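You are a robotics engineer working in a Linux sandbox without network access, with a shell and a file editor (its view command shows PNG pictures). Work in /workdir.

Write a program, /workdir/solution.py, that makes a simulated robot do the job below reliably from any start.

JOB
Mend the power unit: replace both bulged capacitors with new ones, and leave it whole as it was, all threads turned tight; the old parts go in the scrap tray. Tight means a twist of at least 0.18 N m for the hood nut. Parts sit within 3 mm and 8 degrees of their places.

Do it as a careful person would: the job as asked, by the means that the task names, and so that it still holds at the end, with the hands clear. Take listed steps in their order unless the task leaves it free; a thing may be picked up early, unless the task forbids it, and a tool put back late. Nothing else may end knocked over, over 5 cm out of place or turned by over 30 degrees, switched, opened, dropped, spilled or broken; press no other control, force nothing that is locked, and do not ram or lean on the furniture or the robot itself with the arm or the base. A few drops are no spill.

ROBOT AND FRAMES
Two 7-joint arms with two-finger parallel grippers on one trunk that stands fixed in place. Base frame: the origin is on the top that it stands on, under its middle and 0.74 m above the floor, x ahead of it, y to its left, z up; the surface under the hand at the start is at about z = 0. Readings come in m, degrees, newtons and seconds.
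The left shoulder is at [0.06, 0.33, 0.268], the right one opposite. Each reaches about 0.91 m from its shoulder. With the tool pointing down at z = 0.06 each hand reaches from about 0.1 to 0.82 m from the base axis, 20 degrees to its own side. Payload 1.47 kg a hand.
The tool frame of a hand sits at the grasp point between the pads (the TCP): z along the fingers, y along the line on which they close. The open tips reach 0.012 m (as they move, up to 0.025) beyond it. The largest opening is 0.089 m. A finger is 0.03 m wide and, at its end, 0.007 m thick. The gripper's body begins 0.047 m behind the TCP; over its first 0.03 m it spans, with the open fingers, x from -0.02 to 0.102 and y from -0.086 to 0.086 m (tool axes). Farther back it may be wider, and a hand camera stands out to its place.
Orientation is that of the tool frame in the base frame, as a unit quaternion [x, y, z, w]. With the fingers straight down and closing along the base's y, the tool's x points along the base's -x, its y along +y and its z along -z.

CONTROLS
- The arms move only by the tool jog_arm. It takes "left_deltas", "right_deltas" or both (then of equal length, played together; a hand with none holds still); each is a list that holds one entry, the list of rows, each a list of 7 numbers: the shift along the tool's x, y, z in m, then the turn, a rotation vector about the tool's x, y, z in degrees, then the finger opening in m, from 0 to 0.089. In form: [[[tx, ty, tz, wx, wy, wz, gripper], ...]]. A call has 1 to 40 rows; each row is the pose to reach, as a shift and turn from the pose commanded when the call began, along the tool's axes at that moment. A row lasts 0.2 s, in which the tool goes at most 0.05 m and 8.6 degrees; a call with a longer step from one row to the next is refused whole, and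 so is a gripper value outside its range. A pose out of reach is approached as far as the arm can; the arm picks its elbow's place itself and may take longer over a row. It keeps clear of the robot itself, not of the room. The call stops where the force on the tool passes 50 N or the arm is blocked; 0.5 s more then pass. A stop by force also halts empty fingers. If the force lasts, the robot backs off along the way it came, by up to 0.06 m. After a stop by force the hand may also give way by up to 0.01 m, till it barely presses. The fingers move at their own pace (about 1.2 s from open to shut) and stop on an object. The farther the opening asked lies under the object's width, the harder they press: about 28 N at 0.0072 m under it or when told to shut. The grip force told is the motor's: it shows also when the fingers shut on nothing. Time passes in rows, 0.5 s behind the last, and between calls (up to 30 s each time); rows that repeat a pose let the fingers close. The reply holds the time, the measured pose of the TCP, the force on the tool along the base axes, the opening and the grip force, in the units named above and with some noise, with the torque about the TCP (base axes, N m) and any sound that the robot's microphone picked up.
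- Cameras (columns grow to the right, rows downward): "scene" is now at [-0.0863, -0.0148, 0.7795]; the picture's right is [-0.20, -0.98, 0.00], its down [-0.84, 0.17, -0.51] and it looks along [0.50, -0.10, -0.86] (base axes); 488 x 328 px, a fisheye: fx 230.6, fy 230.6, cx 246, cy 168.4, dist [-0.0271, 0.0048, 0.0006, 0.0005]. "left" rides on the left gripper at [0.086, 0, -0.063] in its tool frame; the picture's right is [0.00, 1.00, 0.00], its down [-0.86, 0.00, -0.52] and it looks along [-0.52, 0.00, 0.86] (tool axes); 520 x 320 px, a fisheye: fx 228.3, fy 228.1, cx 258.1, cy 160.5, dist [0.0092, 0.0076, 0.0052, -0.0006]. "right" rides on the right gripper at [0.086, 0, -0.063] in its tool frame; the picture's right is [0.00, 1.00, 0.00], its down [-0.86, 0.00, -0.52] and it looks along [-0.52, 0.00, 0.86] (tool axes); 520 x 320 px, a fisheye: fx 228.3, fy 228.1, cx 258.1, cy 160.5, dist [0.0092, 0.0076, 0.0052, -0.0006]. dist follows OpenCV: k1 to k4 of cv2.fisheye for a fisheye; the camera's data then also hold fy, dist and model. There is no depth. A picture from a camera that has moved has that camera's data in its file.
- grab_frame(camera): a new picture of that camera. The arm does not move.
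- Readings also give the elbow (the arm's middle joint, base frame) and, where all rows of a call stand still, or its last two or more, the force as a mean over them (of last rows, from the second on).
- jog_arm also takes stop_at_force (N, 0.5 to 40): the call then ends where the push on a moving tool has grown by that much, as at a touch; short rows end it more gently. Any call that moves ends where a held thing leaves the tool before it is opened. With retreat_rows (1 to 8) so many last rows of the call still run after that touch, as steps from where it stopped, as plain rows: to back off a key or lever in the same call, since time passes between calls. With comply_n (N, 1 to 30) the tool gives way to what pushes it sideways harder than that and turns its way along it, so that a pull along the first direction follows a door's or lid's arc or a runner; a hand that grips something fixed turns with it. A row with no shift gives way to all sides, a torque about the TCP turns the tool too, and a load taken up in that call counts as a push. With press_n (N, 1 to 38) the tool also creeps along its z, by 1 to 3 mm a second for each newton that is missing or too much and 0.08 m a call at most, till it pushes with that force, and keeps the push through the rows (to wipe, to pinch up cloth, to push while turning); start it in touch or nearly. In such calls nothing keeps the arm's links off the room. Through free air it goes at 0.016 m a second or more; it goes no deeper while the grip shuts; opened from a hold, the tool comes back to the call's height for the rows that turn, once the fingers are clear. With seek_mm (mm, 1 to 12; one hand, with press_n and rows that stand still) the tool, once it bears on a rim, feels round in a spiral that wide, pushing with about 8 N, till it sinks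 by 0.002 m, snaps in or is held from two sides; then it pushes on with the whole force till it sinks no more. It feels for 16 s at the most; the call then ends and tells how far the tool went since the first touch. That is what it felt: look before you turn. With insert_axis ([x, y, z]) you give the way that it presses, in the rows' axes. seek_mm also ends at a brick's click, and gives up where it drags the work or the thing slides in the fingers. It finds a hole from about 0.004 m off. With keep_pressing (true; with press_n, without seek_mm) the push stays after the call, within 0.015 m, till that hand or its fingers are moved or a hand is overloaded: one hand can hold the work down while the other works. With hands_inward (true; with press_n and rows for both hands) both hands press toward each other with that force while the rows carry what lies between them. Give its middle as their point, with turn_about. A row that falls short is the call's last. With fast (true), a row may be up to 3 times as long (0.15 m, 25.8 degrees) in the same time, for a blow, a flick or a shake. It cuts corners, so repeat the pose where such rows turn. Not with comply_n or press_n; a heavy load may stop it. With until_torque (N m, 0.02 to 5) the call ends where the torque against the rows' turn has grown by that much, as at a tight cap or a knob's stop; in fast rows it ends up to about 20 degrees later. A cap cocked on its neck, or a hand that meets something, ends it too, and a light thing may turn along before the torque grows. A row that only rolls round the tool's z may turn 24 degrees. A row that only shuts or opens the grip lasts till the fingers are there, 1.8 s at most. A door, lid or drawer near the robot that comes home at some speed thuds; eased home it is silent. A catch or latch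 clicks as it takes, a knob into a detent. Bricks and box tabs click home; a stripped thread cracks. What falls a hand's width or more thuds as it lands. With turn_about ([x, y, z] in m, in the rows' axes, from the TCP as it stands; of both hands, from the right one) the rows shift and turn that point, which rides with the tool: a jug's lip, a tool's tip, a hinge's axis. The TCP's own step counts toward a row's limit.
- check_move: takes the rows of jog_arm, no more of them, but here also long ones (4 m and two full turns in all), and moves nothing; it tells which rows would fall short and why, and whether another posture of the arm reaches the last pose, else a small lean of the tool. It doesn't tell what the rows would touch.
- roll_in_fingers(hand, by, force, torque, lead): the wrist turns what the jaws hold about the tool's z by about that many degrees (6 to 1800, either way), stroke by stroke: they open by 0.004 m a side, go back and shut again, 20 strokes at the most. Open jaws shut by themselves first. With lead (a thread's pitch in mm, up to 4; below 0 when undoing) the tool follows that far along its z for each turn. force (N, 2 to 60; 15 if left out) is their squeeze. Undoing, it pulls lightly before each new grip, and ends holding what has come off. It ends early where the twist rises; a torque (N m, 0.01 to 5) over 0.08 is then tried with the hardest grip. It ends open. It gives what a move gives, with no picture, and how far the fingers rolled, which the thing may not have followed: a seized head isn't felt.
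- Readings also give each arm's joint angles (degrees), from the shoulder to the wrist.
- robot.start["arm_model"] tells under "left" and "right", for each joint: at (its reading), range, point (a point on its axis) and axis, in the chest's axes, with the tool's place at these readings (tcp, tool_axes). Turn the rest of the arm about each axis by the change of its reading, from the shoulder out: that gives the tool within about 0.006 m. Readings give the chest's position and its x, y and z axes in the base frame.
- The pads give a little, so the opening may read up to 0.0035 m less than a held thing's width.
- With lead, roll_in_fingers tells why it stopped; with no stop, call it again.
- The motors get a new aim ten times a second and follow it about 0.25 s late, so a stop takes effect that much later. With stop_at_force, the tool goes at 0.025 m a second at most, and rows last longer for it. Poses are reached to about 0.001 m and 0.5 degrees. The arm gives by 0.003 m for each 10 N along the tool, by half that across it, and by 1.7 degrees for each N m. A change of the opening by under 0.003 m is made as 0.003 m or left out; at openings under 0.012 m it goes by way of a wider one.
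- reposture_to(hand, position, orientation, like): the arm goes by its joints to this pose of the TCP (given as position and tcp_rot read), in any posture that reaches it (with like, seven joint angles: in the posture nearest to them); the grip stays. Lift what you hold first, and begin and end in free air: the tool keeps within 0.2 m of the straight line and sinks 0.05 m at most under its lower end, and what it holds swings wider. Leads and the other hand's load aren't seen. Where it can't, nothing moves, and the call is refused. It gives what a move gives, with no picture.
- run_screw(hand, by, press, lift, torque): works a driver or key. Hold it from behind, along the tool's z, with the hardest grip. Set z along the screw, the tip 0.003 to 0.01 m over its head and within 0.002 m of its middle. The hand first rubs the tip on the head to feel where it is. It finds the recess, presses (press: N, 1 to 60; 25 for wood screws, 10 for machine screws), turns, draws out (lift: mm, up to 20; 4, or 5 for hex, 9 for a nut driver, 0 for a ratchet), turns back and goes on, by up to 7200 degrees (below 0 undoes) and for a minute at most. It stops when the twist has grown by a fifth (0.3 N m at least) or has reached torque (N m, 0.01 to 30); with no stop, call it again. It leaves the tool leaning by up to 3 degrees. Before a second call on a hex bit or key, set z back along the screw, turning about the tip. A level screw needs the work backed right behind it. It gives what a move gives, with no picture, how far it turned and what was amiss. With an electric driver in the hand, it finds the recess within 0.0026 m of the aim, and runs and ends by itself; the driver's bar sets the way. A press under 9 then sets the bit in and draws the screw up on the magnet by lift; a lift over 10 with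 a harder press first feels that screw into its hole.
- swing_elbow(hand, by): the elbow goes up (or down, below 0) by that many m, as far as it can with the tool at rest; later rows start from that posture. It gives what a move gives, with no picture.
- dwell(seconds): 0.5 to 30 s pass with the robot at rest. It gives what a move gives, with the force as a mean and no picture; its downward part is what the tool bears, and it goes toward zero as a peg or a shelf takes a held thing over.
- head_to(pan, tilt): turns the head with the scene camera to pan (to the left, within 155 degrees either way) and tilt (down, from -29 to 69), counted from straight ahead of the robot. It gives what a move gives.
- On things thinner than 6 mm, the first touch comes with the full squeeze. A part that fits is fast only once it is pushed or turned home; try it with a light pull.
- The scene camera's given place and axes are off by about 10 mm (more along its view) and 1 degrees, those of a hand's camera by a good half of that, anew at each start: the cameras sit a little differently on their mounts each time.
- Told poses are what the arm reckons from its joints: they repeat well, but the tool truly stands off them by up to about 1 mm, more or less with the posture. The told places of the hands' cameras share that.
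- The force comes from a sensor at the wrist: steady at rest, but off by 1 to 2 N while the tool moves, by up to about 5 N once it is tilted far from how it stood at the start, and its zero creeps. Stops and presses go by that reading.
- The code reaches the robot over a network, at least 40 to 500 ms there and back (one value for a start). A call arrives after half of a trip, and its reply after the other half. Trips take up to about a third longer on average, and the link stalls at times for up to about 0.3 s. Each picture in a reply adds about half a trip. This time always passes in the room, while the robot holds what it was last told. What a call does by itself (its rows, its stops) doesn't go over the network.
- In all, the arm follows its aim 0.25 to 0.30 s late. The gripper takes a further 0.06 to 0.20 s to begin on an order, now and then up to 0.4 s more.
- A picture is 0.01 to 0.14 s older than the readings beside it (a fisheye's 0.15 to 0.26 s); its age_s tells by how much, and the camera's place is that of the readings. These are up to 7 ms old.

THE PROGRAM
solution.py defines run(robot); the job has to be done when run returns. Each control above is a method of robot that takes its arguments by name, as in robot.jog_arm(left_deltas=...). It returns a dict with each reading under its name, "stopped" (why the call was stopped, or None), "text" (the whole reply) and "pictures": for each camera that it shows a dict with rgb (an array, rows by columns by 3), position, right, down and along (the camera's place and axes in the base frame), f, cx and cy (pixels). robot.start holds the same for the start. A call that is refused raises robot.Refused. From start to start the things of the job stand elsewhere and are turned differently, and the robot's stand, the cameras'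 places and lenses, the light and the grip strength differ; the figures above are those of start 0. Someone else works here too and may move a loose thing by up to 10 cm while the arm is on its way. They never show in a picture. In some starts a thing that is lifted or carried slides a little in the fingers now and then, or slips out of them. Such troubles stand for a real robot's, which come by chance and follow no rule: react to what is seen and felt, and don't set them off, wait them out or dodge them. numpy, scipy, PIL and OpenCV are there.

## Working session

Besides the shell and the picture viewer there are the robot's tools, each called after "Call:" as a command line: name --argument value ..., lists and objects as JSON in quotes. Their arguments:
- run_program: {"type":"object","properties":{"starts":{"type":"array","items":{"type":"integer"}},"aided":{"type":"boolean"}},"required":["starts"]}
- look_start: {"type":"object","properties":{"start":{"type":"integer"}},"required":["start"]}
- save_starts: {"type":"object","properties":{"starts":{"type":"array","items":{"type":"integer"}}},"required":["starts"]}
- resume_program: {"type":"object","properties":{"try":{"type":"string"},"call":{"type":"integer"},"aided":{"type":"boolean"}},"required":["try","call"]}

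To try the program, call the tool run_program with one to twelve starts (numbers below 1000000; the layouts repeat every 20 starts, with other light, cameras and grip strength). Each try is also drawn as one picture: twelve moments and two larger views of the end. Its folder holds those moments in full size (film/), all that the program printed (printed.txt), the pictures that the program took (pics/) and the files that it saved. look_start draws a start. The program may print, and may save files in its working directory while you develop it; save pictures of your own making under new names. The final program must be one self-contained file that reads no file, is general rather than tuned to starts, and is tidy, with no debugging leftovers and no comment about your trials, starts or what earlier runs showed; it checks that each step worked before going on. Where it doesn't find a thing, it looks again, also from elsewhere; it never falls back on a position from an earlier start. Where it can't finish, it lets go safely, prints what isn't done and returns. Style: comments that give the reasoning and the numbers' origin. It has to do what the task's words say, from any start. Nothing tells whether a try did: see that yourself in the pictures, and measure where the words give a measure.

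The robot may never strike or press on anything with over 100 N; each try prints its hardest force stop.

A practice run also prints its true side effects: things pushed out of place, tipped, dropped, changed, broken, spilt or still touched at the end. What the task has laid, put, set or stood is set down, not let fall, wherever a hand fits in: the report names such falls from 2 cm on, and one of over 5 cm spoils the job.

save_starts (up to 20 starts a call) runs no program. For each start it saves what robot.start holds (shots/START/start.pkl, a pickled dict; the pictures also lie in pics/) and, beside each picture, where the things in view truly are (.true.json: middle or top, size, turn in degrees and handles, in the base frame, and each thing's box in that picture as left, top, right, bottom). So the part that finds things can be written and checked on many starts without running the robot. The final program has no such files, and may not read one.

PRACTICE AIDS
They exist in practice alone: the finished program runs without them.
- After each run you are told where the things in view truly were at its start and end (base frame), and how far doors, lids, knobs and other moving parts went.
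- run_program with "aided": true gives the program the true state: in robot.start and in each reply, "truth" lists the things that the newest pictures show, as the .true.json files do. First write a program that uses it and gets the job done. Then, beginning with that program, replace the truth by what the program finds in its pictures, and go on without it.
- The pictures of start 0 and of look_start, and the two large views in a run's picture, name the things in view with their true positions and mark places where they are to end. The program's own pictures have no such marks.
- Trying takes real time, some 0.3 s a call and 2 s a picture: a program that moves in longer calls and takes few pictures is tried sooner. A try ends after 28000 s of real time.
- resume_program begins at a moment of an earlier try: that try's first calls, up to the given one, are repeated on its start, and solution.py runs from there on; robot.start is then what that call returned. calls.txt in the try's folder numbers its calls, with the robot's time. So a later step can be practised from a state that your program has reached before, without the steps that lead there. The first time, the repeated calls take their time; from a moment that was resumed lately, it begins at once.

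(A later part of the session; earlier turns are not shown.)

```bash
cd /workdir; cat src/s3_arm.py src/s4_hand.py
```

```text
# ---------------------------------------------------------------------------- moving

class Trouble(Exception):
    """A step did not work; it may be worth another try."""


class Dropped(Trouble):
    """What the fingers held is no longer between them."""


class Moved(Trouble):
    """The unit is not where it was."""


# Where the tool is: at yaw 0 the camera is on the robot's side; a positive lean tips the
# camera's side up.  The yaw is never wrapped, for the wrist cannot turn all the way round.
Stance = namedtuple('Stance', 'p yaw lean', defaults=(0.0,))
SHOULDERS = {'left': np.array([0.06, 0.33, 0.268]), 'right': np.array([0.06, -0.33, 0.268])}
WRIST_RANGE = 150.0              # of the last joint's 175: nearer its end the elbow swings away


def tool_pose(stance):
    return Pose(stance.p, turn('z', stance.yaw) @ turn('y', stance.lean) @ np.diag([-1.0, 1.0, -1.0]))


def raised(stance, by):
    return stance._replace(p=stance.p + [0, 0, by])


def between(a, b, share):
    return Stance(*(u + share * (v - u) for u, v in zip(a, b)))


class Arm:
    """One arm, moved along straight lines between stances."""

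    def __init__(self, robot, side):
        self.robot, self.side = robot, side
        self.shoulder = SHOULDERS[side]
        self.read(robot.start)
        # Yaws are counted so that the wrist is in the middle with the camera away from the shoulder.
        self.aim = self.measured(self.joints[6] + heading(self.pose.p - self.shoulder) + 180)._replace(lean=0.0)
        self.opening = min(self.width, 0.089)
        self.holding = None      # width of the thing in the fingers

    def read(self, reply):
        def reading(name):
            return np.array(reply[f'{self.side}_{name}'], float)

        self.pose = Pose(reading('position'), Rotation.from_quat(reading('tcp_rot')).as_matrix())
        self.force, self.torque = reading('contact_force'), reading('wrist_torque')
        self.width, self.joints = float(reading('gripper_width')), reading('joint angles')
        self.text = reply['text']

    def measured(self, near_yaw):
        R = self.pose.R
        yaw = near_yaw + wrap(heading(R[:, 1]) - 90 - near_yaw)
        return Stance(self.pose.p, yaw, np.degrees(np.arctan2(R[2, 0], -R[2, 2])))

    def middle_yaw(self, point):
        """The yaw at which the left wrist would be in the middle of its range above point."""
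        swing = wrap(heading(point - self.shoulder) - heading(self.aim.p - self.shoulder))
        return self.aim.yaw - self.joints[6] + swing

    def easy_yaw(self, point, yaw, period=360, spread=WRIST_RANGE):
        """The like of yaw that is nearest the middle of the wrist's range, or as near as it goes."""
        middle = self.middle_yaw(point)
        return middle + np.clip(wrap(yaw - middle, period), -spread, spread)

    def deltas(self, rows):
        """jog_arm's argument for (stance, opening) rows."""
        start, table = tool_pose(self.aim), []
        for stance, opening in rows:
            step = start.inverse() @ tool_pose(stance)
            spin = Rotation.from_matrix(step.R).as_rotvec(degrees=True)
            if stance.lean == self.aim.lean == 0:                       # a plain roll may pass 180
                spin = [0, 0, self.aim.yaw - stance.yaw]
            table.append([float(value) for value in (*step.p, *spin, opening)])
        return {f'{self.side}_deltas': [table]}

    def line(self, start, goal, opening, stride=0.045):
        """Rows from start to goal, each within jog_arm's limits."""
        length, yaw, lean = np.linalg.norm(goal.p - start.p), goal.yaw - start.yaw, goal.lean - start.lean
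        rolls = start.lean == goal.lean == 0 and length < 1e-5 * abs(yaw)
        twist = 23.9 if rolls else 8.4
        count = int(np.ceil(max(length / stride, np.hypot(yaw, lean) / twist, 1) - 1e-9))
        return [(between(start, goal, k / count), opening) for k in range(1, count)] + [(goal, opening)]

    def play(self, rows, **options):
        """Runs the rows; returns whether they were stopped on the way."""
        while rows:
            # A turn with a lean is written as one rotation vector, so it has to stay under 180.
            count = next((k for k, (stance, _) in enumerate(rows[:40]) if k and (stance.lean or self.aim.lean)
                          and abs(stance.yaw - self.aim.yaw) + abs(stance.lean - self.aim.lean) > 170), 40)
            batch, rows = rows[:count], rows[count:]
            reply = self.robot.jog_arm(**self.deltas(batch), **options)
            self.read(reply)
            if reply['stopped']:
                path = [(self.aim, self.opening)] + batch
                passed = [(between(a, b, share), opening) for (a, _), (b, opening) in zip(path, path[1:])
                          for share in np.linspace(0, 1, 21)]
                self.aim, self.opening = min(passed, key=lambda row: np.hypot(*self.error(row[0]) * [1000, 1]))
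            else:
                self.aim, self.opening = batch[-1]
            if self.holding and self.opening == 0 and self.width < self.holding - 0.006:
                self.holding = None
                raise Dropped('the part slipped out of the fingers')
            if reply['stopped']:
                return True
        return False

    def error(self, stance):
        """How far the tool is from the stance: (m, degrees)."""
        spin = Rotation.from_matrix(self.pose.R.T @ tool_pose(stance).R).magnitude()
        return np.array([np.linalg.norm(self.pose.p - stance.p), np.degrees(spin)])

    def go(self, *stances, opening=None, exact=False):
        """Through free air by way of the stances.  exact: correct even half a millimetre."""
        opening = self.opening if opening is None else opening
        goal, rows = stances[-1], []
        for start, end in zip((self.aim,) + stances, stances):
            rows += self.line(start, end, opening, 0.03 if self.holding else 0.045)
        if self.play(rows + rows[-1:]):                                 # the last row twice, to come to rest
            raise Trouble('the hand was stopped on its way')
        distance, angle = self.error(goal)
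        if distance > 0.0015 or angle > 0.8:
            self.aim = self.measured(goal.yaw)
            if distance > 0.012 or angle > 5:
                raise Trouble('the hand fell short of its goal')
        elif exact and distance > 0.0005:
            # The joints' play adds to a short move, so only part of the error is made up.
            self.aim = goal._replace(p=goal.p + 0.6 * (self.pose.p - goal.p))
        else:
            return
        self.play(self.line(self.aim, goal, opening) + [(goal, opening)])

    def feel(self, goal, force, stride=0.005):
        """Slowly to the goal; returns whether a push of that force ended the move first."""
        return self.play(self.line(self.aim, goal, self.opening, stride), stop_at_force=force)

    def descend(self, goal, exact=False):
        """Down to where the way should be free, slowly enough to stop if it is not."""
        if self.feel(goal, 8):
            raise Trouble('something is in the way')
        if exact:
            self.go(goal, exact=True)

    def lift(self, z):
        """Straight up; returns whether the load is caught.  A pull of 13 N would tip the unit."""
        goal = self.aim._replace(p=at_height(self.aim.p, z))
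        caught = self.feel(goal, 10 + np.clip(self.force[2], 0, 20))    # a push that is left eases first
        if not caught and self.error(goal)[0] > 0.0015:
            self.go(goal)
        return caught

    def press(self, force, seconds, **options):
        """Pushes along the tool with a steady force."""
        self.play([(self.aim, self.opening)] * round(seconds / 0.2), press_n=force, **options)
        self.aim = self.measured(self.aim.yaw)._replace(lean=self.aim.lean)

    def fingers(self, opening):
        self.holding = None
        self.play([(self.aim, opening)])

    def straighten(self):
        """Puts the elbow back on top, the tool ending where it is; it may stray by some cm."""
        swing = heading(self.aim.p - self.shoulder)
        orientation = Rotation.from_matrix(tool_pose(self.aim).R).as_quat().tolist()
        joints = [-float(swing), 0, 0, 135, 0, 55, float(wrap(self.aim.yaw - swing - 180))]
        try:
            self.read(self.robot.reposture_to(hand=self.side, position=self.aim.p.tolist(), orientation=orientation, like=joints))
        except self.robot.Refused:
            print('the elbow stays as it is')

    def reaches(self, *stances):
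        """Whether the arm can go by way of the stances without falling short."""
        rows = [(between(start, end, share), self.opening)
                for start, end in zip((self.aim,) + stances, stances) for share in (0.25, 0.5, 0.75, 1)]
        return 'every row is in reach' in self.robot.check_move(**self.deltas(rows))['text']


# ---------------------------------------------------------------------------- room for the hand

# Something in the way, as an upright block: its level pose (with the height of its top) and its
# half size, to which a radius may be added all round.
Block = namedtuple('Block', 'top half_x half_y radius', defaults=(0.0,))

# What stands on the circuit board: x, y and height of the top, then the size of its block.
FIXTURES = [(0.0455, -0.045, 0.051, 0.0075, 0.035),                     # heat sink
            (0.043, 0.055, 0.051, 0.008, 0.020), (0.042, 0.054, 0.044, 0.012, 0.014),       # transformer
            (-0.046, 0.010, 0.038, 0, 0, 0.004), (-0.046, -0.080, 0.038, 0, 0, 0.004),      # small parts
            (-0.046, -0.022, 0.030, 0.004, 0.010), *[(0, y, STUD_Z, 0, 0, 0.005) for y in STUDS]]
CAP_BODY = np.vstack([circle(CAP_R, z, count=16) for z in (-CAP_H / 2, 0, CAP_H / 2)])
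CAP_HULL = np.vstack([CAP_BODY, circle(0.005, -CAP_H / 2 - PIN_H, count=6)])


@lru_cache(maxsize=None)
def gripper_points(opening):
    """Points on the fingers, between them and on the gripper's body, in the tool frame."""
    points = []
    for up in (0, 0.005, 0.010, 0.015, 0.025, 0.035, 0.045, 0.06):     # above the fingertips
        points += [[x, y, REACH_OF_TIPS - up] for x in np.linspace(-0.015, 0.015, 7)
                   for y in np.linspace(-1, 1, 15) * (opening / 2 + finger_thickness(up))]
    wide = 0.0415 + opening / 2                                         # 0.086 when fully open
    points += [[x, y, -0.047] for x in np.linspace(-0.02, 0.102, 14) for y in np.linspace(-wide, wide, 14)]
    # Further back: the camera on one side, the motor's round housing on the other.
    points += [[x, y, z] for x in (0.11, -0.04) for y in np.linspace(-0.04, 0.04, 9) for z in (-0.077, -0.11, -0.15)]
    return np.array(points)


def clearance(points, blocks):
    """The least distance of the points from the blocks; below zero if one is inside."""
    least = np.inf
    for block in blocks:
        local = block.top.local(points)
        out = np.abs(local[:, :2]) - [block.half_x, block.half_y]
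        beside = np.hypot(*np.maximum(out, 0).T) + np.minimum(out.max(1), 0) - block.radius
        least = min(least, np.maximum(beside, local[:, 2]).min())
    return least


def over(point, blocks, margin):
    return clearance(np.array([at_height(point, 0)]), blocks) < margin


def cap_block(cap):
    """A capacitor with its pins, standing or lying."""
    flat = np.hypot(*cap.R[:2, 2])
    middle = cap([0, 0, -PIN_H / 2])
    top = cap.p[2] + abs(cap.R[2, 2]) * CAP_H / 2 + flat * CAP_R
    return Block(level(middle, top, heading(cap.R[:, 2])), max(CAP_R, flat * (CAP_H + PIN_H) / 2), CAP_R)


def tray_blocks(tray):
    return [Block(tray @ Pose([side * 0.046, 0, 0]), 0.002, 0.065) for side in (-1, 1)] + \
           [Block(tray @ Pose([0, side * 0.063, 0]), 0.048, 0.002) for side in (-1, 1)]


def unit_blocks(unit, sockets):
    """The open unit: its base first, then what stands on it, with capacitors in those sockets."""
    sizes = [(0, 0, BOARD_Z - 0.002, 0.069, 0.122), *FIXTURES, *[(0, y, BOARD_Z + CAP_H, 0, 0, CAP_R) for y in sockets]]
    return [Block(unit @ Pose(size[:3]), *size[3:]) for size in sizes]


def hood_blocks(hood):
    return [Block(hood, 0.063, 0.114), Block(hood @ Pose([0, 0, 0.020]), 0.008, 0.035)]


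def bar_blocks(bar):
    return [Block(bar, 0.008, 0.107)]


def nut_blocks(nut):
    return [Block(Pose(nut.p + [0, 0, NUT_R * np.hypot(*nut.R[:2, 2])]), 0, 0, NUT_R)]


def holder_blocks(holder):
    return [Block(holder, 0.018, 0.053)]


def leaflet_blocks(site):
    """It leans back by 34 degrees: three steps."""
    return [Block(site @ Pose([LEAFLET_X + back + 0.1, 0, top]), 0.1, 0.2) for back, top in ((0, 0.07), (0.045, 0.14), (0.09, 0.28))]


def stance_for(held, point, yaw, lean=None):
    """The stance at that yaw which has a held part's origin at point; without a lean, upright."""
    if lean is None:
        lean = np.degrees(np.arctan2(held.R[0, 2], -held.R[2, 2]))
        lean = lean if abs(lean) > 0.7 else 0.0
    return Stance(point - tool_pose(Stance(np.zeros(3), yaw, lean))(held.p), yaw, lean)


def yaw_in_hand(held):
    """By how much the upright part's yaw exceeds the tool's."""
    return (tool_pose(stance_for(held, np.zeros(3), 0.0)) @ held).yaw


def resting_height(cap):
    """Of a capacitor's middle over its lowest point."""
    return -(CAP_HULL @ cap.R[2]).min()


# Openings for a capacitor's 25 mm, with the hand's offset to one side: the more play the better.
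CAP_OPENINGS = ((0.037, 0), (0.034, 0.0025), (0.034, -0.0025), (0.029, 0))


def side_grasps(cap, yaw, lean, shifts):
    """(stance, opening) pairs that take a lying capacitor across its body, the roomiest first.

    The lowest corner of the fingertips stays 1.5 mm above what the capacitor lies on."""
    tool = tool_pose(Stance(np.zeros(3), yaw, lean)).R
    floor = cap.p[2] - CAP_R * np.hypot(*cap.R[:2, 2]) - abs(cap.R[2, 2]) * CAP_H / 2
    lowest = floor + 0.0015 - REACH_OF_TIPS * tool[2, 2] + 0.015 * abs(tool[2, 0])
    for opening, aside in CAP_OPENINGS:
        for shift in shifts:
            middle = cap([0, 0, shift]) + aside * tool[:, 1]
            depth = max((middle[2] - lowest) / tool[2, 2], 0.013)
            yield Stance(middle - depth * tool[:, 2], yaw, lean), opening


def any_grasps(cap, square):
    """The like for a capacitor in any pose, even by one end or somewhat off the square yaw.

    The pads must cover 12 mm of its length; the more they do and the squarer, the better."""
    rings = cap(np.array([circle(CAP_R, z, count=16) for z in np.linspace(-CAP_H / 2, CAP_H / 2, 21)]))
    holds = []
    for yaw in square + np.array([0, 8, -8, 16, -16, 30, -30, 45, -45, 65, -65, 90]):
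        for along in np.linspace(-0.024, 0.024, 9):
            for tips in np.linspace(-0.010, 0.010, 5):                  # over its middle
                tool = tool_pose(Stance(cap.p + turn('z', yaw) @ [along, 0, tips + REACH_OF_TIPS], yaw))
                x, y, z = tool.local(rings).T
                pinched = np.count_nonzero((np.abs(x.mean(0)) < 0.015) & (z.mean(0) < REACH_OF_TIPS - 0.003))
                if pinched >= 6:
                    across = y[(np.abs(x) < 0.017) & (z < REACH_OF_TIPS)]
                    width, middle = np.ptp(across), tool([0, (across.max() + across.min()) / 2, 0])
                    holds.append((2000 * width + 100 * abs(along) - pinched, width, Stance(middle, yaw), tool.R[:, 1]))
    holds.sort(key=lambda hold: hold[0])
    return [(stance._replace(p=stance.p + aside * side), opening) for opening, aside in CAP_OPENINGS
            for _, width, stance, side in holds if width < min(opening - 2 * abs(aside) - 0.002, 2 * CAP_R + 0.006)]


def room_for(stance, opening, blocks):
    """Round the hand; more than 3 mm is no better."""
    return min(clearance(tool_pose(stance)(gripper_points(opening)), blocks), 0.003)


def roomiest(grasps, blocks):
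    """The first of the grasps with the most room: (room, stance, opening)."""
    best = -np.inf, None, None
    for stance, opening in grasps:
        room = room_for(stance, opening, blocks)
        if room > best[0]:
            best = room, stance, opening
        if room == 0.003:
            break
    return best


class BoardMap:
    """What one view shows of the circuit board, by square millimetres.

    strange is 1 where something grey hides it, and 0 where a known part or a finger does.  Where
    it is orange it is only slightly below 0, since a leak's stain has the same colour."""

    def __init__(self, view, unit, parts):
        self.unit, self.eye = unit, unit.local(view.eye.p)
        x, y = np.meshgrid(np.arange(-56, 57) / 1000, np.arange(-106, 107) / 1000)
        board = unit(np.dstack([x, y, 0 * x + BOARD_Z]))
        bare = view.shows(board).astype(np.float32)
        for part in parts:
            top = part.top(np.vstack([circle(part.radius + 0.001, 0, count=12) + corner
                                      for corner in rectangle(part.half_x, part.half_y, 0)]))
            bare *= 1 - self.hidden_by(np.vstack([top, top * [1, 1, 0] + [0, 0, BOARD_Z]]))
        red, _, blue = cv2.split(cv2.GaussianBlur(view.colours(board), (0, 0), 0.7))
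        warmth = (red - blue) / (red + blue + 10)
        grey = np.clip(4 - 6 * warmth / np.percentile(warmth, 70), 0, 1).astype(np.float32)
        grey = cv2.morphologyEx(grey * bare, cv2.MORPH_OPEN, np.ones((2, 2)))
        self.strange = 1.2 * grey - 0.2 * bare

    def cells(self, points):
        """Where on the board the points appear."""
        rays = self.unit.local(points) - self.eye
        return np.float32((self.eye + rays * (BOARD_Z - self.eye[2]) / rays[..., 2:])[..., :2] * 1000 + [56, 106])

    def hidden_by(self, points):
        mask = np.zeros((213, 113), np.uint8)
        cv2.fillConvexPoly(mask, np.rint(cv2.convexHull(self.cells(points)) * 16).astype(np.int32), 255, cv2.LINE_AA, 4)
        return mask / np.float32(255)


def stray_cap(views, unit, blocks):
    """The pose, clear of the unit's blocks, in which a capacitor hides most of what is strange.

    Also returns how much that is, in square millimetres a view."""
    maps = [BoardMap(view, unit, blocks[1:]) for view in views]
    spots = unit(np.concatenate([lattice(0.064, 0.114) + [0, 0, BOARD_Z + z] for z in (0.0125, 0.02, 0.028, 0.038)]))
    votes = sum(cv2.remap(cv2.GaussianBlur(m.strange, (0, 0), 8), m.cells(spots), None, cv2.INTER_LINEAR) for m in maps)
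    middle = spots.reshape(-1, 3)[votes.argmax()]

    def pose(x):
        return Pose(middle + x[:3] / 1000, turn('z', 3 * x[3]) @ turn('y', 3 * x[4]))

    def cost(x):
        # It tends to lie low, and the parts' blocks are up to 3 mm too generous.
        hull = pose(x)(CAP_HULL)
        overlap = max(BOARD_Z - hull[:, 2].min(), -0.003 - clearance(hull, blocks[1:]), 0)
        height = hull[:, 2].mean() - BOARD_Z - CAP_R
        return 5e4 * overlap + 3e3 * height - np.mean([(m.hidden_by(hull) * m.strange).sum() for m in maps])

    def descend(x):
        simplex = x + np.vstack([np.zeros(5), 4 * np.eye(5)])
        return minimize(cost, x, method='Nelder-Mead', options={'initial_simplex': simplex, 'xatol': 0.3, 'fatol': 2})

    starts = [np.array([0, 0, 0, yaw / 3, tilt / 3]) for yaw in range(0, 360, 30) for tilt in (20, 45, 70, 90, 135)]
    best = descend(min(map(descend, sorted(starts, key=cost)[:8]), key=lambda result: result.fun).x)
    return pose(best.x), -best.fun
```

```bash
cd /workdir; sed -n 1,400p src/s5_job.py
```

```text
# ---------------------------------------------------------------------------- the job

# A part that is looked for.  height: of its top over what it lies on; step: between the yaws
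# that a search tries.  If it comes off the unit, also blocks: the room it takes; seat: its top's
# pose there; above: of the grasp point over its top; width: between the shut fingers; opening: of
# the fingers as they come down round it; rest: where it waits, on the free left of the mat; room:
# half size needed there; asides: of the grasp point towards the camera, the usual one first (with
# which the picture takes in the bar's near end).
Part = namedtuple('Part', 'name shape height step blocks seat above width opening rest room asides', defaults=[None] * 7 + [[0]])
NUTS = [Part(name, NUT, NUT_H, 180, nut_blocks, Pose([0, stud, HOOD_Z + NUT_H]), 0.0145, 2 * NUT_R, 0.040, (x, 0.296), (0.022, 0.022))
        for name, stud, x in zip(('left nut', 'right nut'), STUDS, (-0.055, 0.045))]
HOOD_PART = Part('hood', HOOD, HOOD_H, 3, hood_blocks, Pose([0, 0, HOOD_Z]), 0.028, 0.016, 0.040, (-0.005, 0.205), (0.066, 0.117))
BAR_PART = Part('clamp bar', BAR, BAR_H, 2, bar_blocks, Pose([0, 0, BAR_Z]), 0.0187, 0.016, 0.032, (-0.005, 0.336), (0.016, 0.11),
                (0.018, 0, 0.035, -0.018, 0.05, -0.035, -0.05, 0.07, -0.07))
TRAY_PART = Part('tray', TRAY, TRAY_Z - MAT_Z, 5)
HOLDER_PART = Part('holder', HOLDER, HOLDER_Z - MAT_Z, 5)

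TRAVEL_Z = 0.135                 # keeps the fingertips 13 mm over the handle, the highest thing
THREAD = 0.006                   # length over which a nut engages
SEATED = 0.0025                  # a load this near its seat's height is home
STROKE = 270.0                   # of the wrist, when it turns a nut
TIGHT = 0.24                     # N m read at the wrist: the 0.18 asked for, and thrice the reading's noise
LEANING_YAWS = (150, 135, 120, 105)          # leaning far, the hand must point away from the trunk
CAP_ABOVE = 0.022                # grasp point over a standing capacitor's middle
LYING_TURNS = [lying(towards, roll) for towards in range(0, 180, 10) for roll in (0, 25, -25, 55, -55, 90, -90, 180)]
STANDING_TURNS = [turn('z', yaw) for yaw in range(0, 360, 15)]
UPENDED_TURNS = [R @ turn('x', 180) for R in STANDING_TURNS]


def stands(part):
    """On either end."""
    return abs(part.R[2, 2]) > 0.7


def upright(part):
    return part.R[2, 2] > 0.7


class Job:
    def __init__(self, robot):
        self.robot, self.arm = robot, Arm(robot, 'left')
        self.told_mount = self.arm.pose.inverse() @ camera_pose(robot.start['pictures']['left'])
        self.mount, self.offset = self.told_mount, Pose()
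        self.unit = None         # level pose at table height; y runs along the row of sockets
        self.site = None         # where the unit first stood; the mat and the leaflet go by this
        self.hood_seat = HOOD_PART.seat                                 # in the unit's frame
        self.filled, self.bulged = set(SOCKETS), []
        self.tray = self.holder = None
        self.scrapped = 0.0      # share of the tray's floor that was covered at the last count
        self.loose = {}          # last known pose of each part that is off its seat, by name
        self.load = self.held = None                                    # name, and pose in the tool's frame
        self.haven = None        # (point, yaw) where the load can be put back
        self.moves = []          # (place, move) of what has been tried on a loose capacitor

    # ------------------------------------------------------------------------ looking

    def view_of(self, picture):
        tool = self.offset.inverse() @ camera_pose(picture) @ self.told_mount.inverse()
        return View(picture, tool, self.mount, self.arm.width)

    def look(self):
        return self.view_of(self.robot.grab_frame(camera='left')['pictures']['left'])

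    def travel(self, goal, opening=None, over=TRAVEL_Z, exact=False):
        """Up, across at a safe height, and down to the goal."""
        here, route = self.arm.aim, []
        if here.p[2] < over - 0.002:
            route.append(here._replace(p=at_height(here.p, over)))
        across = [at_height(end.p, max(over, end.p[2])) for end in (here, goal)]
        if self.site and apart(*across) > 0.12:
            # A turning hand needs 0.07 m of room in front of the leaflet.
            for end, stance in zip(across, (here, goal)):
                if self.site.local(end)[0] > LEAFLET_X - 0.07:
                    route.append(stance._replace(p=self.site([0.05, *self.site.local(end)[1:]])))
        route.append(goal._replace(p=across[1]))
        if goal.p[2] > over - 0.012:
            self.arm.go(*route, goal, opening=opening, exact=exact)
        else:
            self.arm.go(*route, opening=opening)
            self.arm.descend(goal, exact)

    def look_at(self, point, yaw=None, z=TRAVEL_Z, size=0.0):
        """A picture with the point nearly under the camera, clear of the fingers and their shade.

        The picture ends just behind the camera, so a thing of some size is put further forward."""
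        yaw = self.side_yaw(point) if yaw is None else yaw
        height = z + 0.063 - point[2]
        ahead = turn('z', yaw) @ [0.086 - max(0.22 * height, size - 0.2 * height), 0, 0]
        self.travel(Stance(self.within_reach(at_height(point, z) + ahead), yaw))
        return self.look()

    def side_yaw(self, point):
        """Camera towards the robot's right, as for all work in the unit, or as near that as it goes."""
        return self.arm.easy_yaw(point, self.site.yaw + 90, spread=120)

    def within_reach(self, point):
        """The nearest place where the left hand can point down, clear of leaflet and right arm."""
        x, y, z = self.site.local(point)
        if x > 0.08 and abs(y) < 0.33:
            point = self.site([0.08, y, z])
        for shoulder, least, most in ((SHOULDERS['right'], 0.18, np.inf), (SHOULDERS['left'], 0.23, 0.68)):
            out = (point - shoulder) * [1, 1, 0]
            point = point + out * (np.clip(np.linalg.norm(out), least, most) / np.linalg.norm(out) - 1)
        return point

    def places_round(self, near):
        """Where to look for a thing that is not just where it was expected, the nearest first."""
        grid = [self.site([x, y, near[2]]) for x in (-0.02, -0.16) for y in np.arange(-0.45, 0.46, 0.15)]
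        places = [near + self.site.R @ [0, y, 0] for y in (0, -0.1, 0.1)] + sorted(grid, key=lambda p: apart(p, near))
        return [place for place in places if apart(self.within_reach(place), place) < 0.1]

    def over_unit(self, point, margin=0.006):
        return np.all(np.abs(self.unit.local(point)[:2]) < np.add([0.069, 0.122], margin))

    def in_tray(self, point):
        return np.all(np.abs(self.tray.local(point)[:2]) < [0.046, 0.063])

    def floors(self, point, margin):
        """Heights that a thing within margin of the point can rest on."""
        x, y, _ = self.site.local(point)
        heights = [MAT_Z] + [0.0] * int(x < -0.19 + margin or abs(y) > 0.36 - margin)
        if self.over_unit(point, margin):
            heights += [BOARD_Z, BOARD_Z + CAP_H] if HOOD_PART.name in self.loose else [HOOD_Z]
        elif HOOD_PART.name in self.loose and over(point, hood_blocks(self.loose[HOOD_PART.name]), margin):
            heights += [MAT_Z + HOOD_H]
        return heights

    def at_rest(self, part, pose):
        """Where a part that was let go ends up.  Beside the unit it lies flat, or a nut on its rim.

        The hand's height is not to be trusted for that: the part may have slid in the fingers."""
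        if self.over_unit(pose.p):
            return pose
        floor = min(self.floors(pose.p, 0), key=lambda z: abs(z + part.height - pose.p[2]))
        return Pose(at_height(pose.p, floor + part.height), turn('z', pose.yaw) if stands(pose) else lying(heading(pose.R[:, 2])))

    def known_pose(self, part):
        return self.loose.get(part.name) or self.unit @ part.seat

    def locate(self, part, expected):
        """Finds a part where it is expected, else round there; returns its pose and a close view.

        Other things may match by up to 0.7, so the search goes on till a clear find or to its end."""
        twins = [self.known_pose(nut) for nut in NUTS if part.shape is NUT and nut is not part]

        def wanted(match, quality):
            return match.quality > quality and all(apart(match.pose.p, twin.p) > 0.02 for twin in twins)

        def close_look(guess):
            view = self.look_at(guess.p, z=max(TRAVEL_Z, guess.p[2] + 0.09), size=part.shape.size)
            match = refine(view, part.shape, guess)
            if match.quality < 0.85:                                    # it may lie askew on something
                match = preferring(match, fit([view], part.shape, match.pose, rise=0.01, tilt=8))
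            self.note('locate', part.name, match.quality, match.pose.p * 1000, match.pose.yaw, match.pose.R[:, 2])
            return match, view

        finds = [close_look(self.at_rest(part, expected))]
        turns = [turn('z', yaw) for yaw in range(0, 180, part.step)]
        turns += [lying(towards) for towards in range(0, 360, 15) if part.shape is NUT]
        for place in [] if wanted(finds[0][0], 0.7 if stands(expected) else 0.62) else self.places_round(expected.p):
            view = self.look_at(place, z=0.18, size=0.08)
            guesses = [fit([view], part.shape, match.pose, tilt=0 if stands(match.pose) else 5) for floor in self.floors(place, 0.15)
                       for match in scan(view, part.shape, at_height(place, floor + part.height), 0.15, turns)[:3]]
            for guess in sorted((match for match in guesses if wanted(match, 0.5)), key=lambda match: -match.quality)[:2]:
                if not any(wanted(match, 0.75) or np.linalg.norm(match.pose.p - guess.pose.p) < 0.004 for match, _ in finds):
                    finds.append(close_look(guess.pose))
            if any(wanted(match, 0.75) for match, _ in finds):
                break
        finds = [(match, view) for match, view in finds if wanted(match, 0.62)]
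        if not finds:
            raise Trouble(f'the {part.name} is not to be found')
        (pose, _, _), view = max(finds, key=lambda find: find[0].quality)
        return pose @ Pose(R=turn('z', 180 * round(wrap(expected.yaw - pose.yaw) / 180))), view

    def locate_tray(self):
        """The first guess, here and for the holder, is its usual place on the mat."""
        pose, view = self.locate(TRAY_PART, self.tray or self.site @ Pose([0, -0.28, TRAY_Z]))
        self.tray = level(pose.p, pose.p[2], pose.yaw)
        return view

    def locate_holder(self):
        pose, view = self.locate(HOLDER_PART, self.holder or self.site @ Pose([-0.08, -0.225, HOLDER_Z]))
        self.holder = level(pose.p, min(self.floors(pose.p, 0.02), key=lambda z: abs(z + HOLDER_PART.height - pose.p[2]))
                            + HOLDER_PART.height, pose.yaw)
        return view

    def blocks(self, taken=None):
        """All that is known to stand in the hand's way, but for the part that is or will be taken."""
        blocks = unit_blocks(self.unit, self.filled) + leaflet_blocks(self.site)
        blocks += (tray_blocks(self.tray) if self.tray else []) + (holder_blocks(self.holder) if self.holder else [])
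        return blocks + [block for part in (*NUTS, HOOD_PART, BAR_PART) if part.name not in (taken, self.load)
                         for block in part.blocks(self.known_pose(part))]

    def note(self, *words):
        pass

    # ------------------------------------------------------------------------ the unit

    def find_unit(self):
        """Finds the hood, and from it both the unit and the true seat of the camera."""
        turns = [turn('z', yaw) for yaw in range(-90, 90, 3)]
        for y in (0.12, 0.28, -0.04):
            self.travel(Stance(np.array([0.36, y, 0.27]), 180.0))
            view = self.look()
            # Uncalibrated, the camera's height is off by enough to matter to the vents' spacing.
            rough = [scan(view, HOOD, np.array([0.37, y, HOOD_Z + rise]), 0.16, turns)[0] for rise in np.linspace(-0.02, 0.02, 5)]
            match = best_of(fit([view], HOOD, guess.pose, rise=0.02, tilt=3) for guess in rough)
            self.note('hood', match.quality, match.pose.p * 1000, match.pose.yaw)
            if match.quality > 0.75:                                    # vents one step out match by 0.65
                break
        else:
            raise Trouble('the unit is not to be found')
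        hood = level(match.pose.p, HOOD_Z, wrap(match.pose.yaw, 180))
        pictures, tools = [], []
        for x, y, yaw in ((0, 0, 255), (-0.03, 0.05, 180), (-0.03, -0.05, 180), (-0.04, 0, 90), (0.04, 0, 90)):
            self.travel(Stance(hood([x, y, 0.095]), hood.yaw + yaw))
            pictures.append(self.look().lens)
            tools.append(self.arm.pose)
        self.told_mount, self.offset = told_seat(tools, [camera_pose(picture) for picture in pictures])
        mount, hood, misfit = calibrate([self.view_of(picture) for picture in pictures], self.told_mount, hood)
        self.note('told', self.told_mount.p * 1000, self.offset.p * 1000)
        self.note('calibrated', misfit, hood.p * 1000, hood.yaw, (mount.p - self.mount.p) * 1000)
        if misfit > 0.7:                                                # pixels; 0.2 to 0.4 is usual
            raise Trouble('the views of the hood do not agree')
        self.mount = mount
        self.unit = self.site = level(hood.p, 0, hood.yaw)

    def unit_face(self):
        """What shows of the unit just now, and where that is in the unit's frame."""
        return (BASE, Pose([0, 0, BASE_Z])) if HOOD_PART.name in self.loose else (HOOD, self.hood_seat)

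    def sight_unit(self):
        """Measures the unit anew, wherever within 0.12 m it now stands."""
        shape, seat = self.unit_face()
        for rise in (0.13, 0.17, 0.13):
            face = self.unit @ seat
            view = self.look_at(face.p, 90 + self.unit.yaw, face.p[2] + rise, shape.size)
            match = refine(view, shape, face)
            self.note('sight', match.quality, (match.pose.p - face.p) * 1000, match.pose.yaw - face.yaw)
            if match.quality < 0.6:
                turns = [face.R @ turn('z', yaw) for yaw in range(-45, 46, 3)]
                match = best_of(fit([view], shape, guess.pose) for guess in search(view, shape, face.p, 0.12, turns))
            if match.quality > 0.45:
                self.unit = match.pose @ seat.inverse()
                if match.quality > 0.55 and apart(match.pose.p, face.p) < 0.015:
                    return
        raise Trouble('the unit is not where it was')

    def check_unit(self, view):
        """Makes sure from a close view that the unit has not been moved, and follows a small shift."""
        shape, seat = self.unit_face()
        face = self.unit @ seat
        match = fit([view], shape, face, spin=2)
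        shift = apart(match.pose.p, face.p)
        self.note('unit', match.quality, (match.pose.p - face.p) * 1000, match.pose.yaw - face.yaw)
        if match.quality < 0.25 or shift > 0.0025:
            raise Moved('the unit has moved')
        if match.quality > 0.5 and shift > 0.001:                       # less is within the view's error
            self.unit = match.pose @ seat.inverse()

    # ------------------------------------------------------------------------ taking and laying down

    def grip(self, name, pose, stance, width):
        """Down from above with open fingers, and shut; the width tells whether the part is there."""
        arm = self.arm
        if arm.feel(stance, 7) and arm.pose.p[2] > stance.p[2] + 0.004:
            raise Trouble('the fingers met something on the way down')
        arm.fingers(0)
        if not -0.004 < arm.width - width < 0.003:
            raise Trouble(f'the fingers closed on {arm.width:.3f} m instead of {width:.3f} m')
        arm.holding, self.load, self.haven = width, name, None
        self.held = arm.pose.inverse() @ pose
        self.held.p[1] = 0                                              # the closing fingers centre it

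    def recheck(self, shape, view):
        """Finds the load in a picture: it may have slid or swung between the fingers.

        One view hardly tells a level shift from a slide down the fingers.  The grip is sure to
        about a millimetre, so more than that is taken for a slide."""
        was = view.tool @ self.held
        shifted = fit([view], shape, was)
        slid = best_of(fit([view], shape, Pose(was.p - [0, 0, by], was.R), shift=0.0001, rise=0.003, tilt=3)
                       for by in np.arange(-0.002, 0.009, 0.002))
        match = preferring(shifted, slid) if apart(shifted.pose.p, was.p) < 0.0015 else preferring(slid, shifted)
        now, free = (view.tool.inverse() @ m.pose for m in (shifted, slid))
        self.note('held', shifted.quality, now.p * 1000, yaw_in_hand(now), 'was', self.held.p * 1000, yaw_in_hand(self.held),
                  'free', slid.quality, free.p * 1000, free.R[:2, 2] * 57.3, 'SLID' * (match is slid))
        if match.quality < (0.55 if shape is HOOD else 0.4):            # vents one step out still half match
            raise Trouble(f'the {self.load} does not sit in the fingers as it should')
        self.held = view.tool.inverse() @ match.pose

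    def grip_yaws(self, part, pose):
        """Across a long part; round a flat nut, any way."""
        arm = self.arm
        if part.shape is not NUT:
            return [arm.easy_yaw(pose.p, pose.yaw + 90, 180)]
        if stands(pose):
            return [arm.easy_yaw(pose.p, self.side_yaw(pose.p) + more) for more in (0, 90, -90, 180, 45, -45)]
        yaw = heading(pose.R[:, 2]) + 180                               # so that a lean will bring its top up
        return [arm.easy_yaw(pose.p, yaw, 360 if abs(wrap(yaw - arm.middle_yaw(pose.p))) < WRIST_RANGE else 180)]

    def pick(self, part, pose, view):
        """Takes hold of a located part from above, where the fingers have room."""
        def grasp(pose, yaw, aside):
            along = pose.R[:, 1] * np.sign(pose.R[:, 1] @ turn('z', yaw)[:, 0])
            return Stance(pose.p - aside * along + [0, 0, part.above], yaw)

        asides = part.asides if part.name in self.loose else part.asides[:1]
        yaw, aside = max(((yaw, aside) for yaw in self.grip_yaws(part, pose) for aside in asides),
                         key=lambda way: room_for(grasp(pose, *way), part.opening, self.blocks(part.name)))
        self.travel(raised(grasp(pose, yaw, aside), 0.04), part.opening)
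        close = self.look()
        match = preferring(fit([view, close], part.shape, pose), triangulate([view, close], part.shape, pose))
        self.note('pick', part.name, match.quality, match.pose.p * 1000, match.pose.yaw, match.pose.R[:, 2], aside)
        # Someone may have moved it since the last picture.
        if fit([close], part.shape, match.pose).quality < 0.4 or match.quality < 0.5:
            raise Trouble(f'the {part.name} is no longer where it was seen')
        stance = grasp(match.pose, yaw if part.shape is NUT else yaw + wrap(match.pose.yaw - pose.yaw), aside)
        self.arm.descend(raised(stance, 0.025), exact=True)
        self.grip(part.name, match.pose, stance, part.width)
        self.note('gripped', self.held.p * 1000)

    def lower(self, stance, depth=0.004):
        """Lowers the load till it rests, at most depth under the stance; returns how much too high."""
        self.arm.feel(raised(stance, -depth), 3.5, stride=0.002)
        return self.arm.pose.p[2] - stance.p[2]

    def release(self, opening, rise=0.05):
        """Opens the fingers and lifts them clear; returns where the load was left."""
        pose = self.arm.pose @ self.held
        self.load = None
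        self.arm.fingers(opening)
        self.arm.go(raised(self.arm.aim, rise))
        return pose

    def lean_down(self, stances, blocks, opening):
        """Sets the load down at the first of the stances that the hand has room and reach for."""
        arm = self.arm
        for stance in stances:
            route = [Stance(at_height(stance.p, TRAVEL_Z), stance.yaw), raised(stance, 0.07)]
            if room_for(stance, opening, blocks) > 0.001 and arm.reaches(*route, stance):
                self.travel(route[0])
                arm.go(route[1])
                arm.descend(raised(stance, 0.012), exact=True)
                self.note('stood', stance.yaw, self.lower(stance), arm.force)
                pose = self.release(opening, 0.07)
                arm.go(route[0])
                return pose
        raise Trouble(f'there is no room to set the {self.load} down')

    def let_go(self):
        """After trouble: sets the load down, where it came from if it can, and lifts the hand clear."""
        arm = self.arm

        def carry_back():
            if arm.holding and self.haven and not arm.lift(max(arm.aim.p[2] + 0.005, 0.185)):
                self.travel(raised(stance_for(self.held, *self.haven), 0.014), over=0.185)

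        def set_down():
            if arm.holding:
                arm.feel(arm.aim._replace(p=at_height(arm.aim.p, 0.02)), 4, stride=0.003)

        def open_and_rise():
            if self.load:
                self.loose[self.load], self.load = arm.pose @ self.held, None
            if arm.opening == 0:
                arm.fingers(min(arm.width + 0.010, 0.089))
            if arm.aim.p[2] < TRAVEL_Z:
                arm.go(arm.aim._replace(p=at_height(arm.aim.p, TRAVEL_Z)))
            if arm.aim.lean:
                arm.go(arm.aim._replace(lean=0.0))

        for stage in (carry_back, set_down, open_and_rise):
            try:
                stage()
            except (Trouble, self.robot.Refused) as trouble:
                print(f'letting go: {trouble}')

    def free_spot(self, wish, half_x, half_y):
        """The bare place nearest to wish (a level pose on the mat) with room for a rectangle."""
        steps = sorted(((x, y) for x in np.arange(-0.09, 0.061, 0.015) for y in np.arange(-0.09, 0.091, 0.015)),
                       key=lambda step: np.hypot(*step))
        for yaw in (90, 180):
            view = self.look_at(wish.p, self.site.yaw + yaw, 0.22)
            for x, y in steps:
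                spot = Pose(wish.p + self.site.R @ [x, y, 0], wish.R)
                if apart(self.within_reach(spot.p), spot.p) < 0.001 and plain(view, spot, half_x, half_y) \
                        and clearance(spot(rectangle(half_x, half_y, 0)), self.blocks()) > 0:
                    return spot
        raise Trouble('there is no room to lay a part down')

    # ------------------------------------------------------------------------ nuts, hood and bar

    def seated(self, part, pose):
        """A nut counts as soon as it is on its stud."""
        offset = self.unit.local(pose.p) - part.seat.p
        if part.shape is NUT:
            return np.hypot(*offset[:2]) < 0.005
        return np.linalg.norm(offset) < 0.003 and abs(wrap(pose.yaw - self.unit.yaw, 180)) < 2
```

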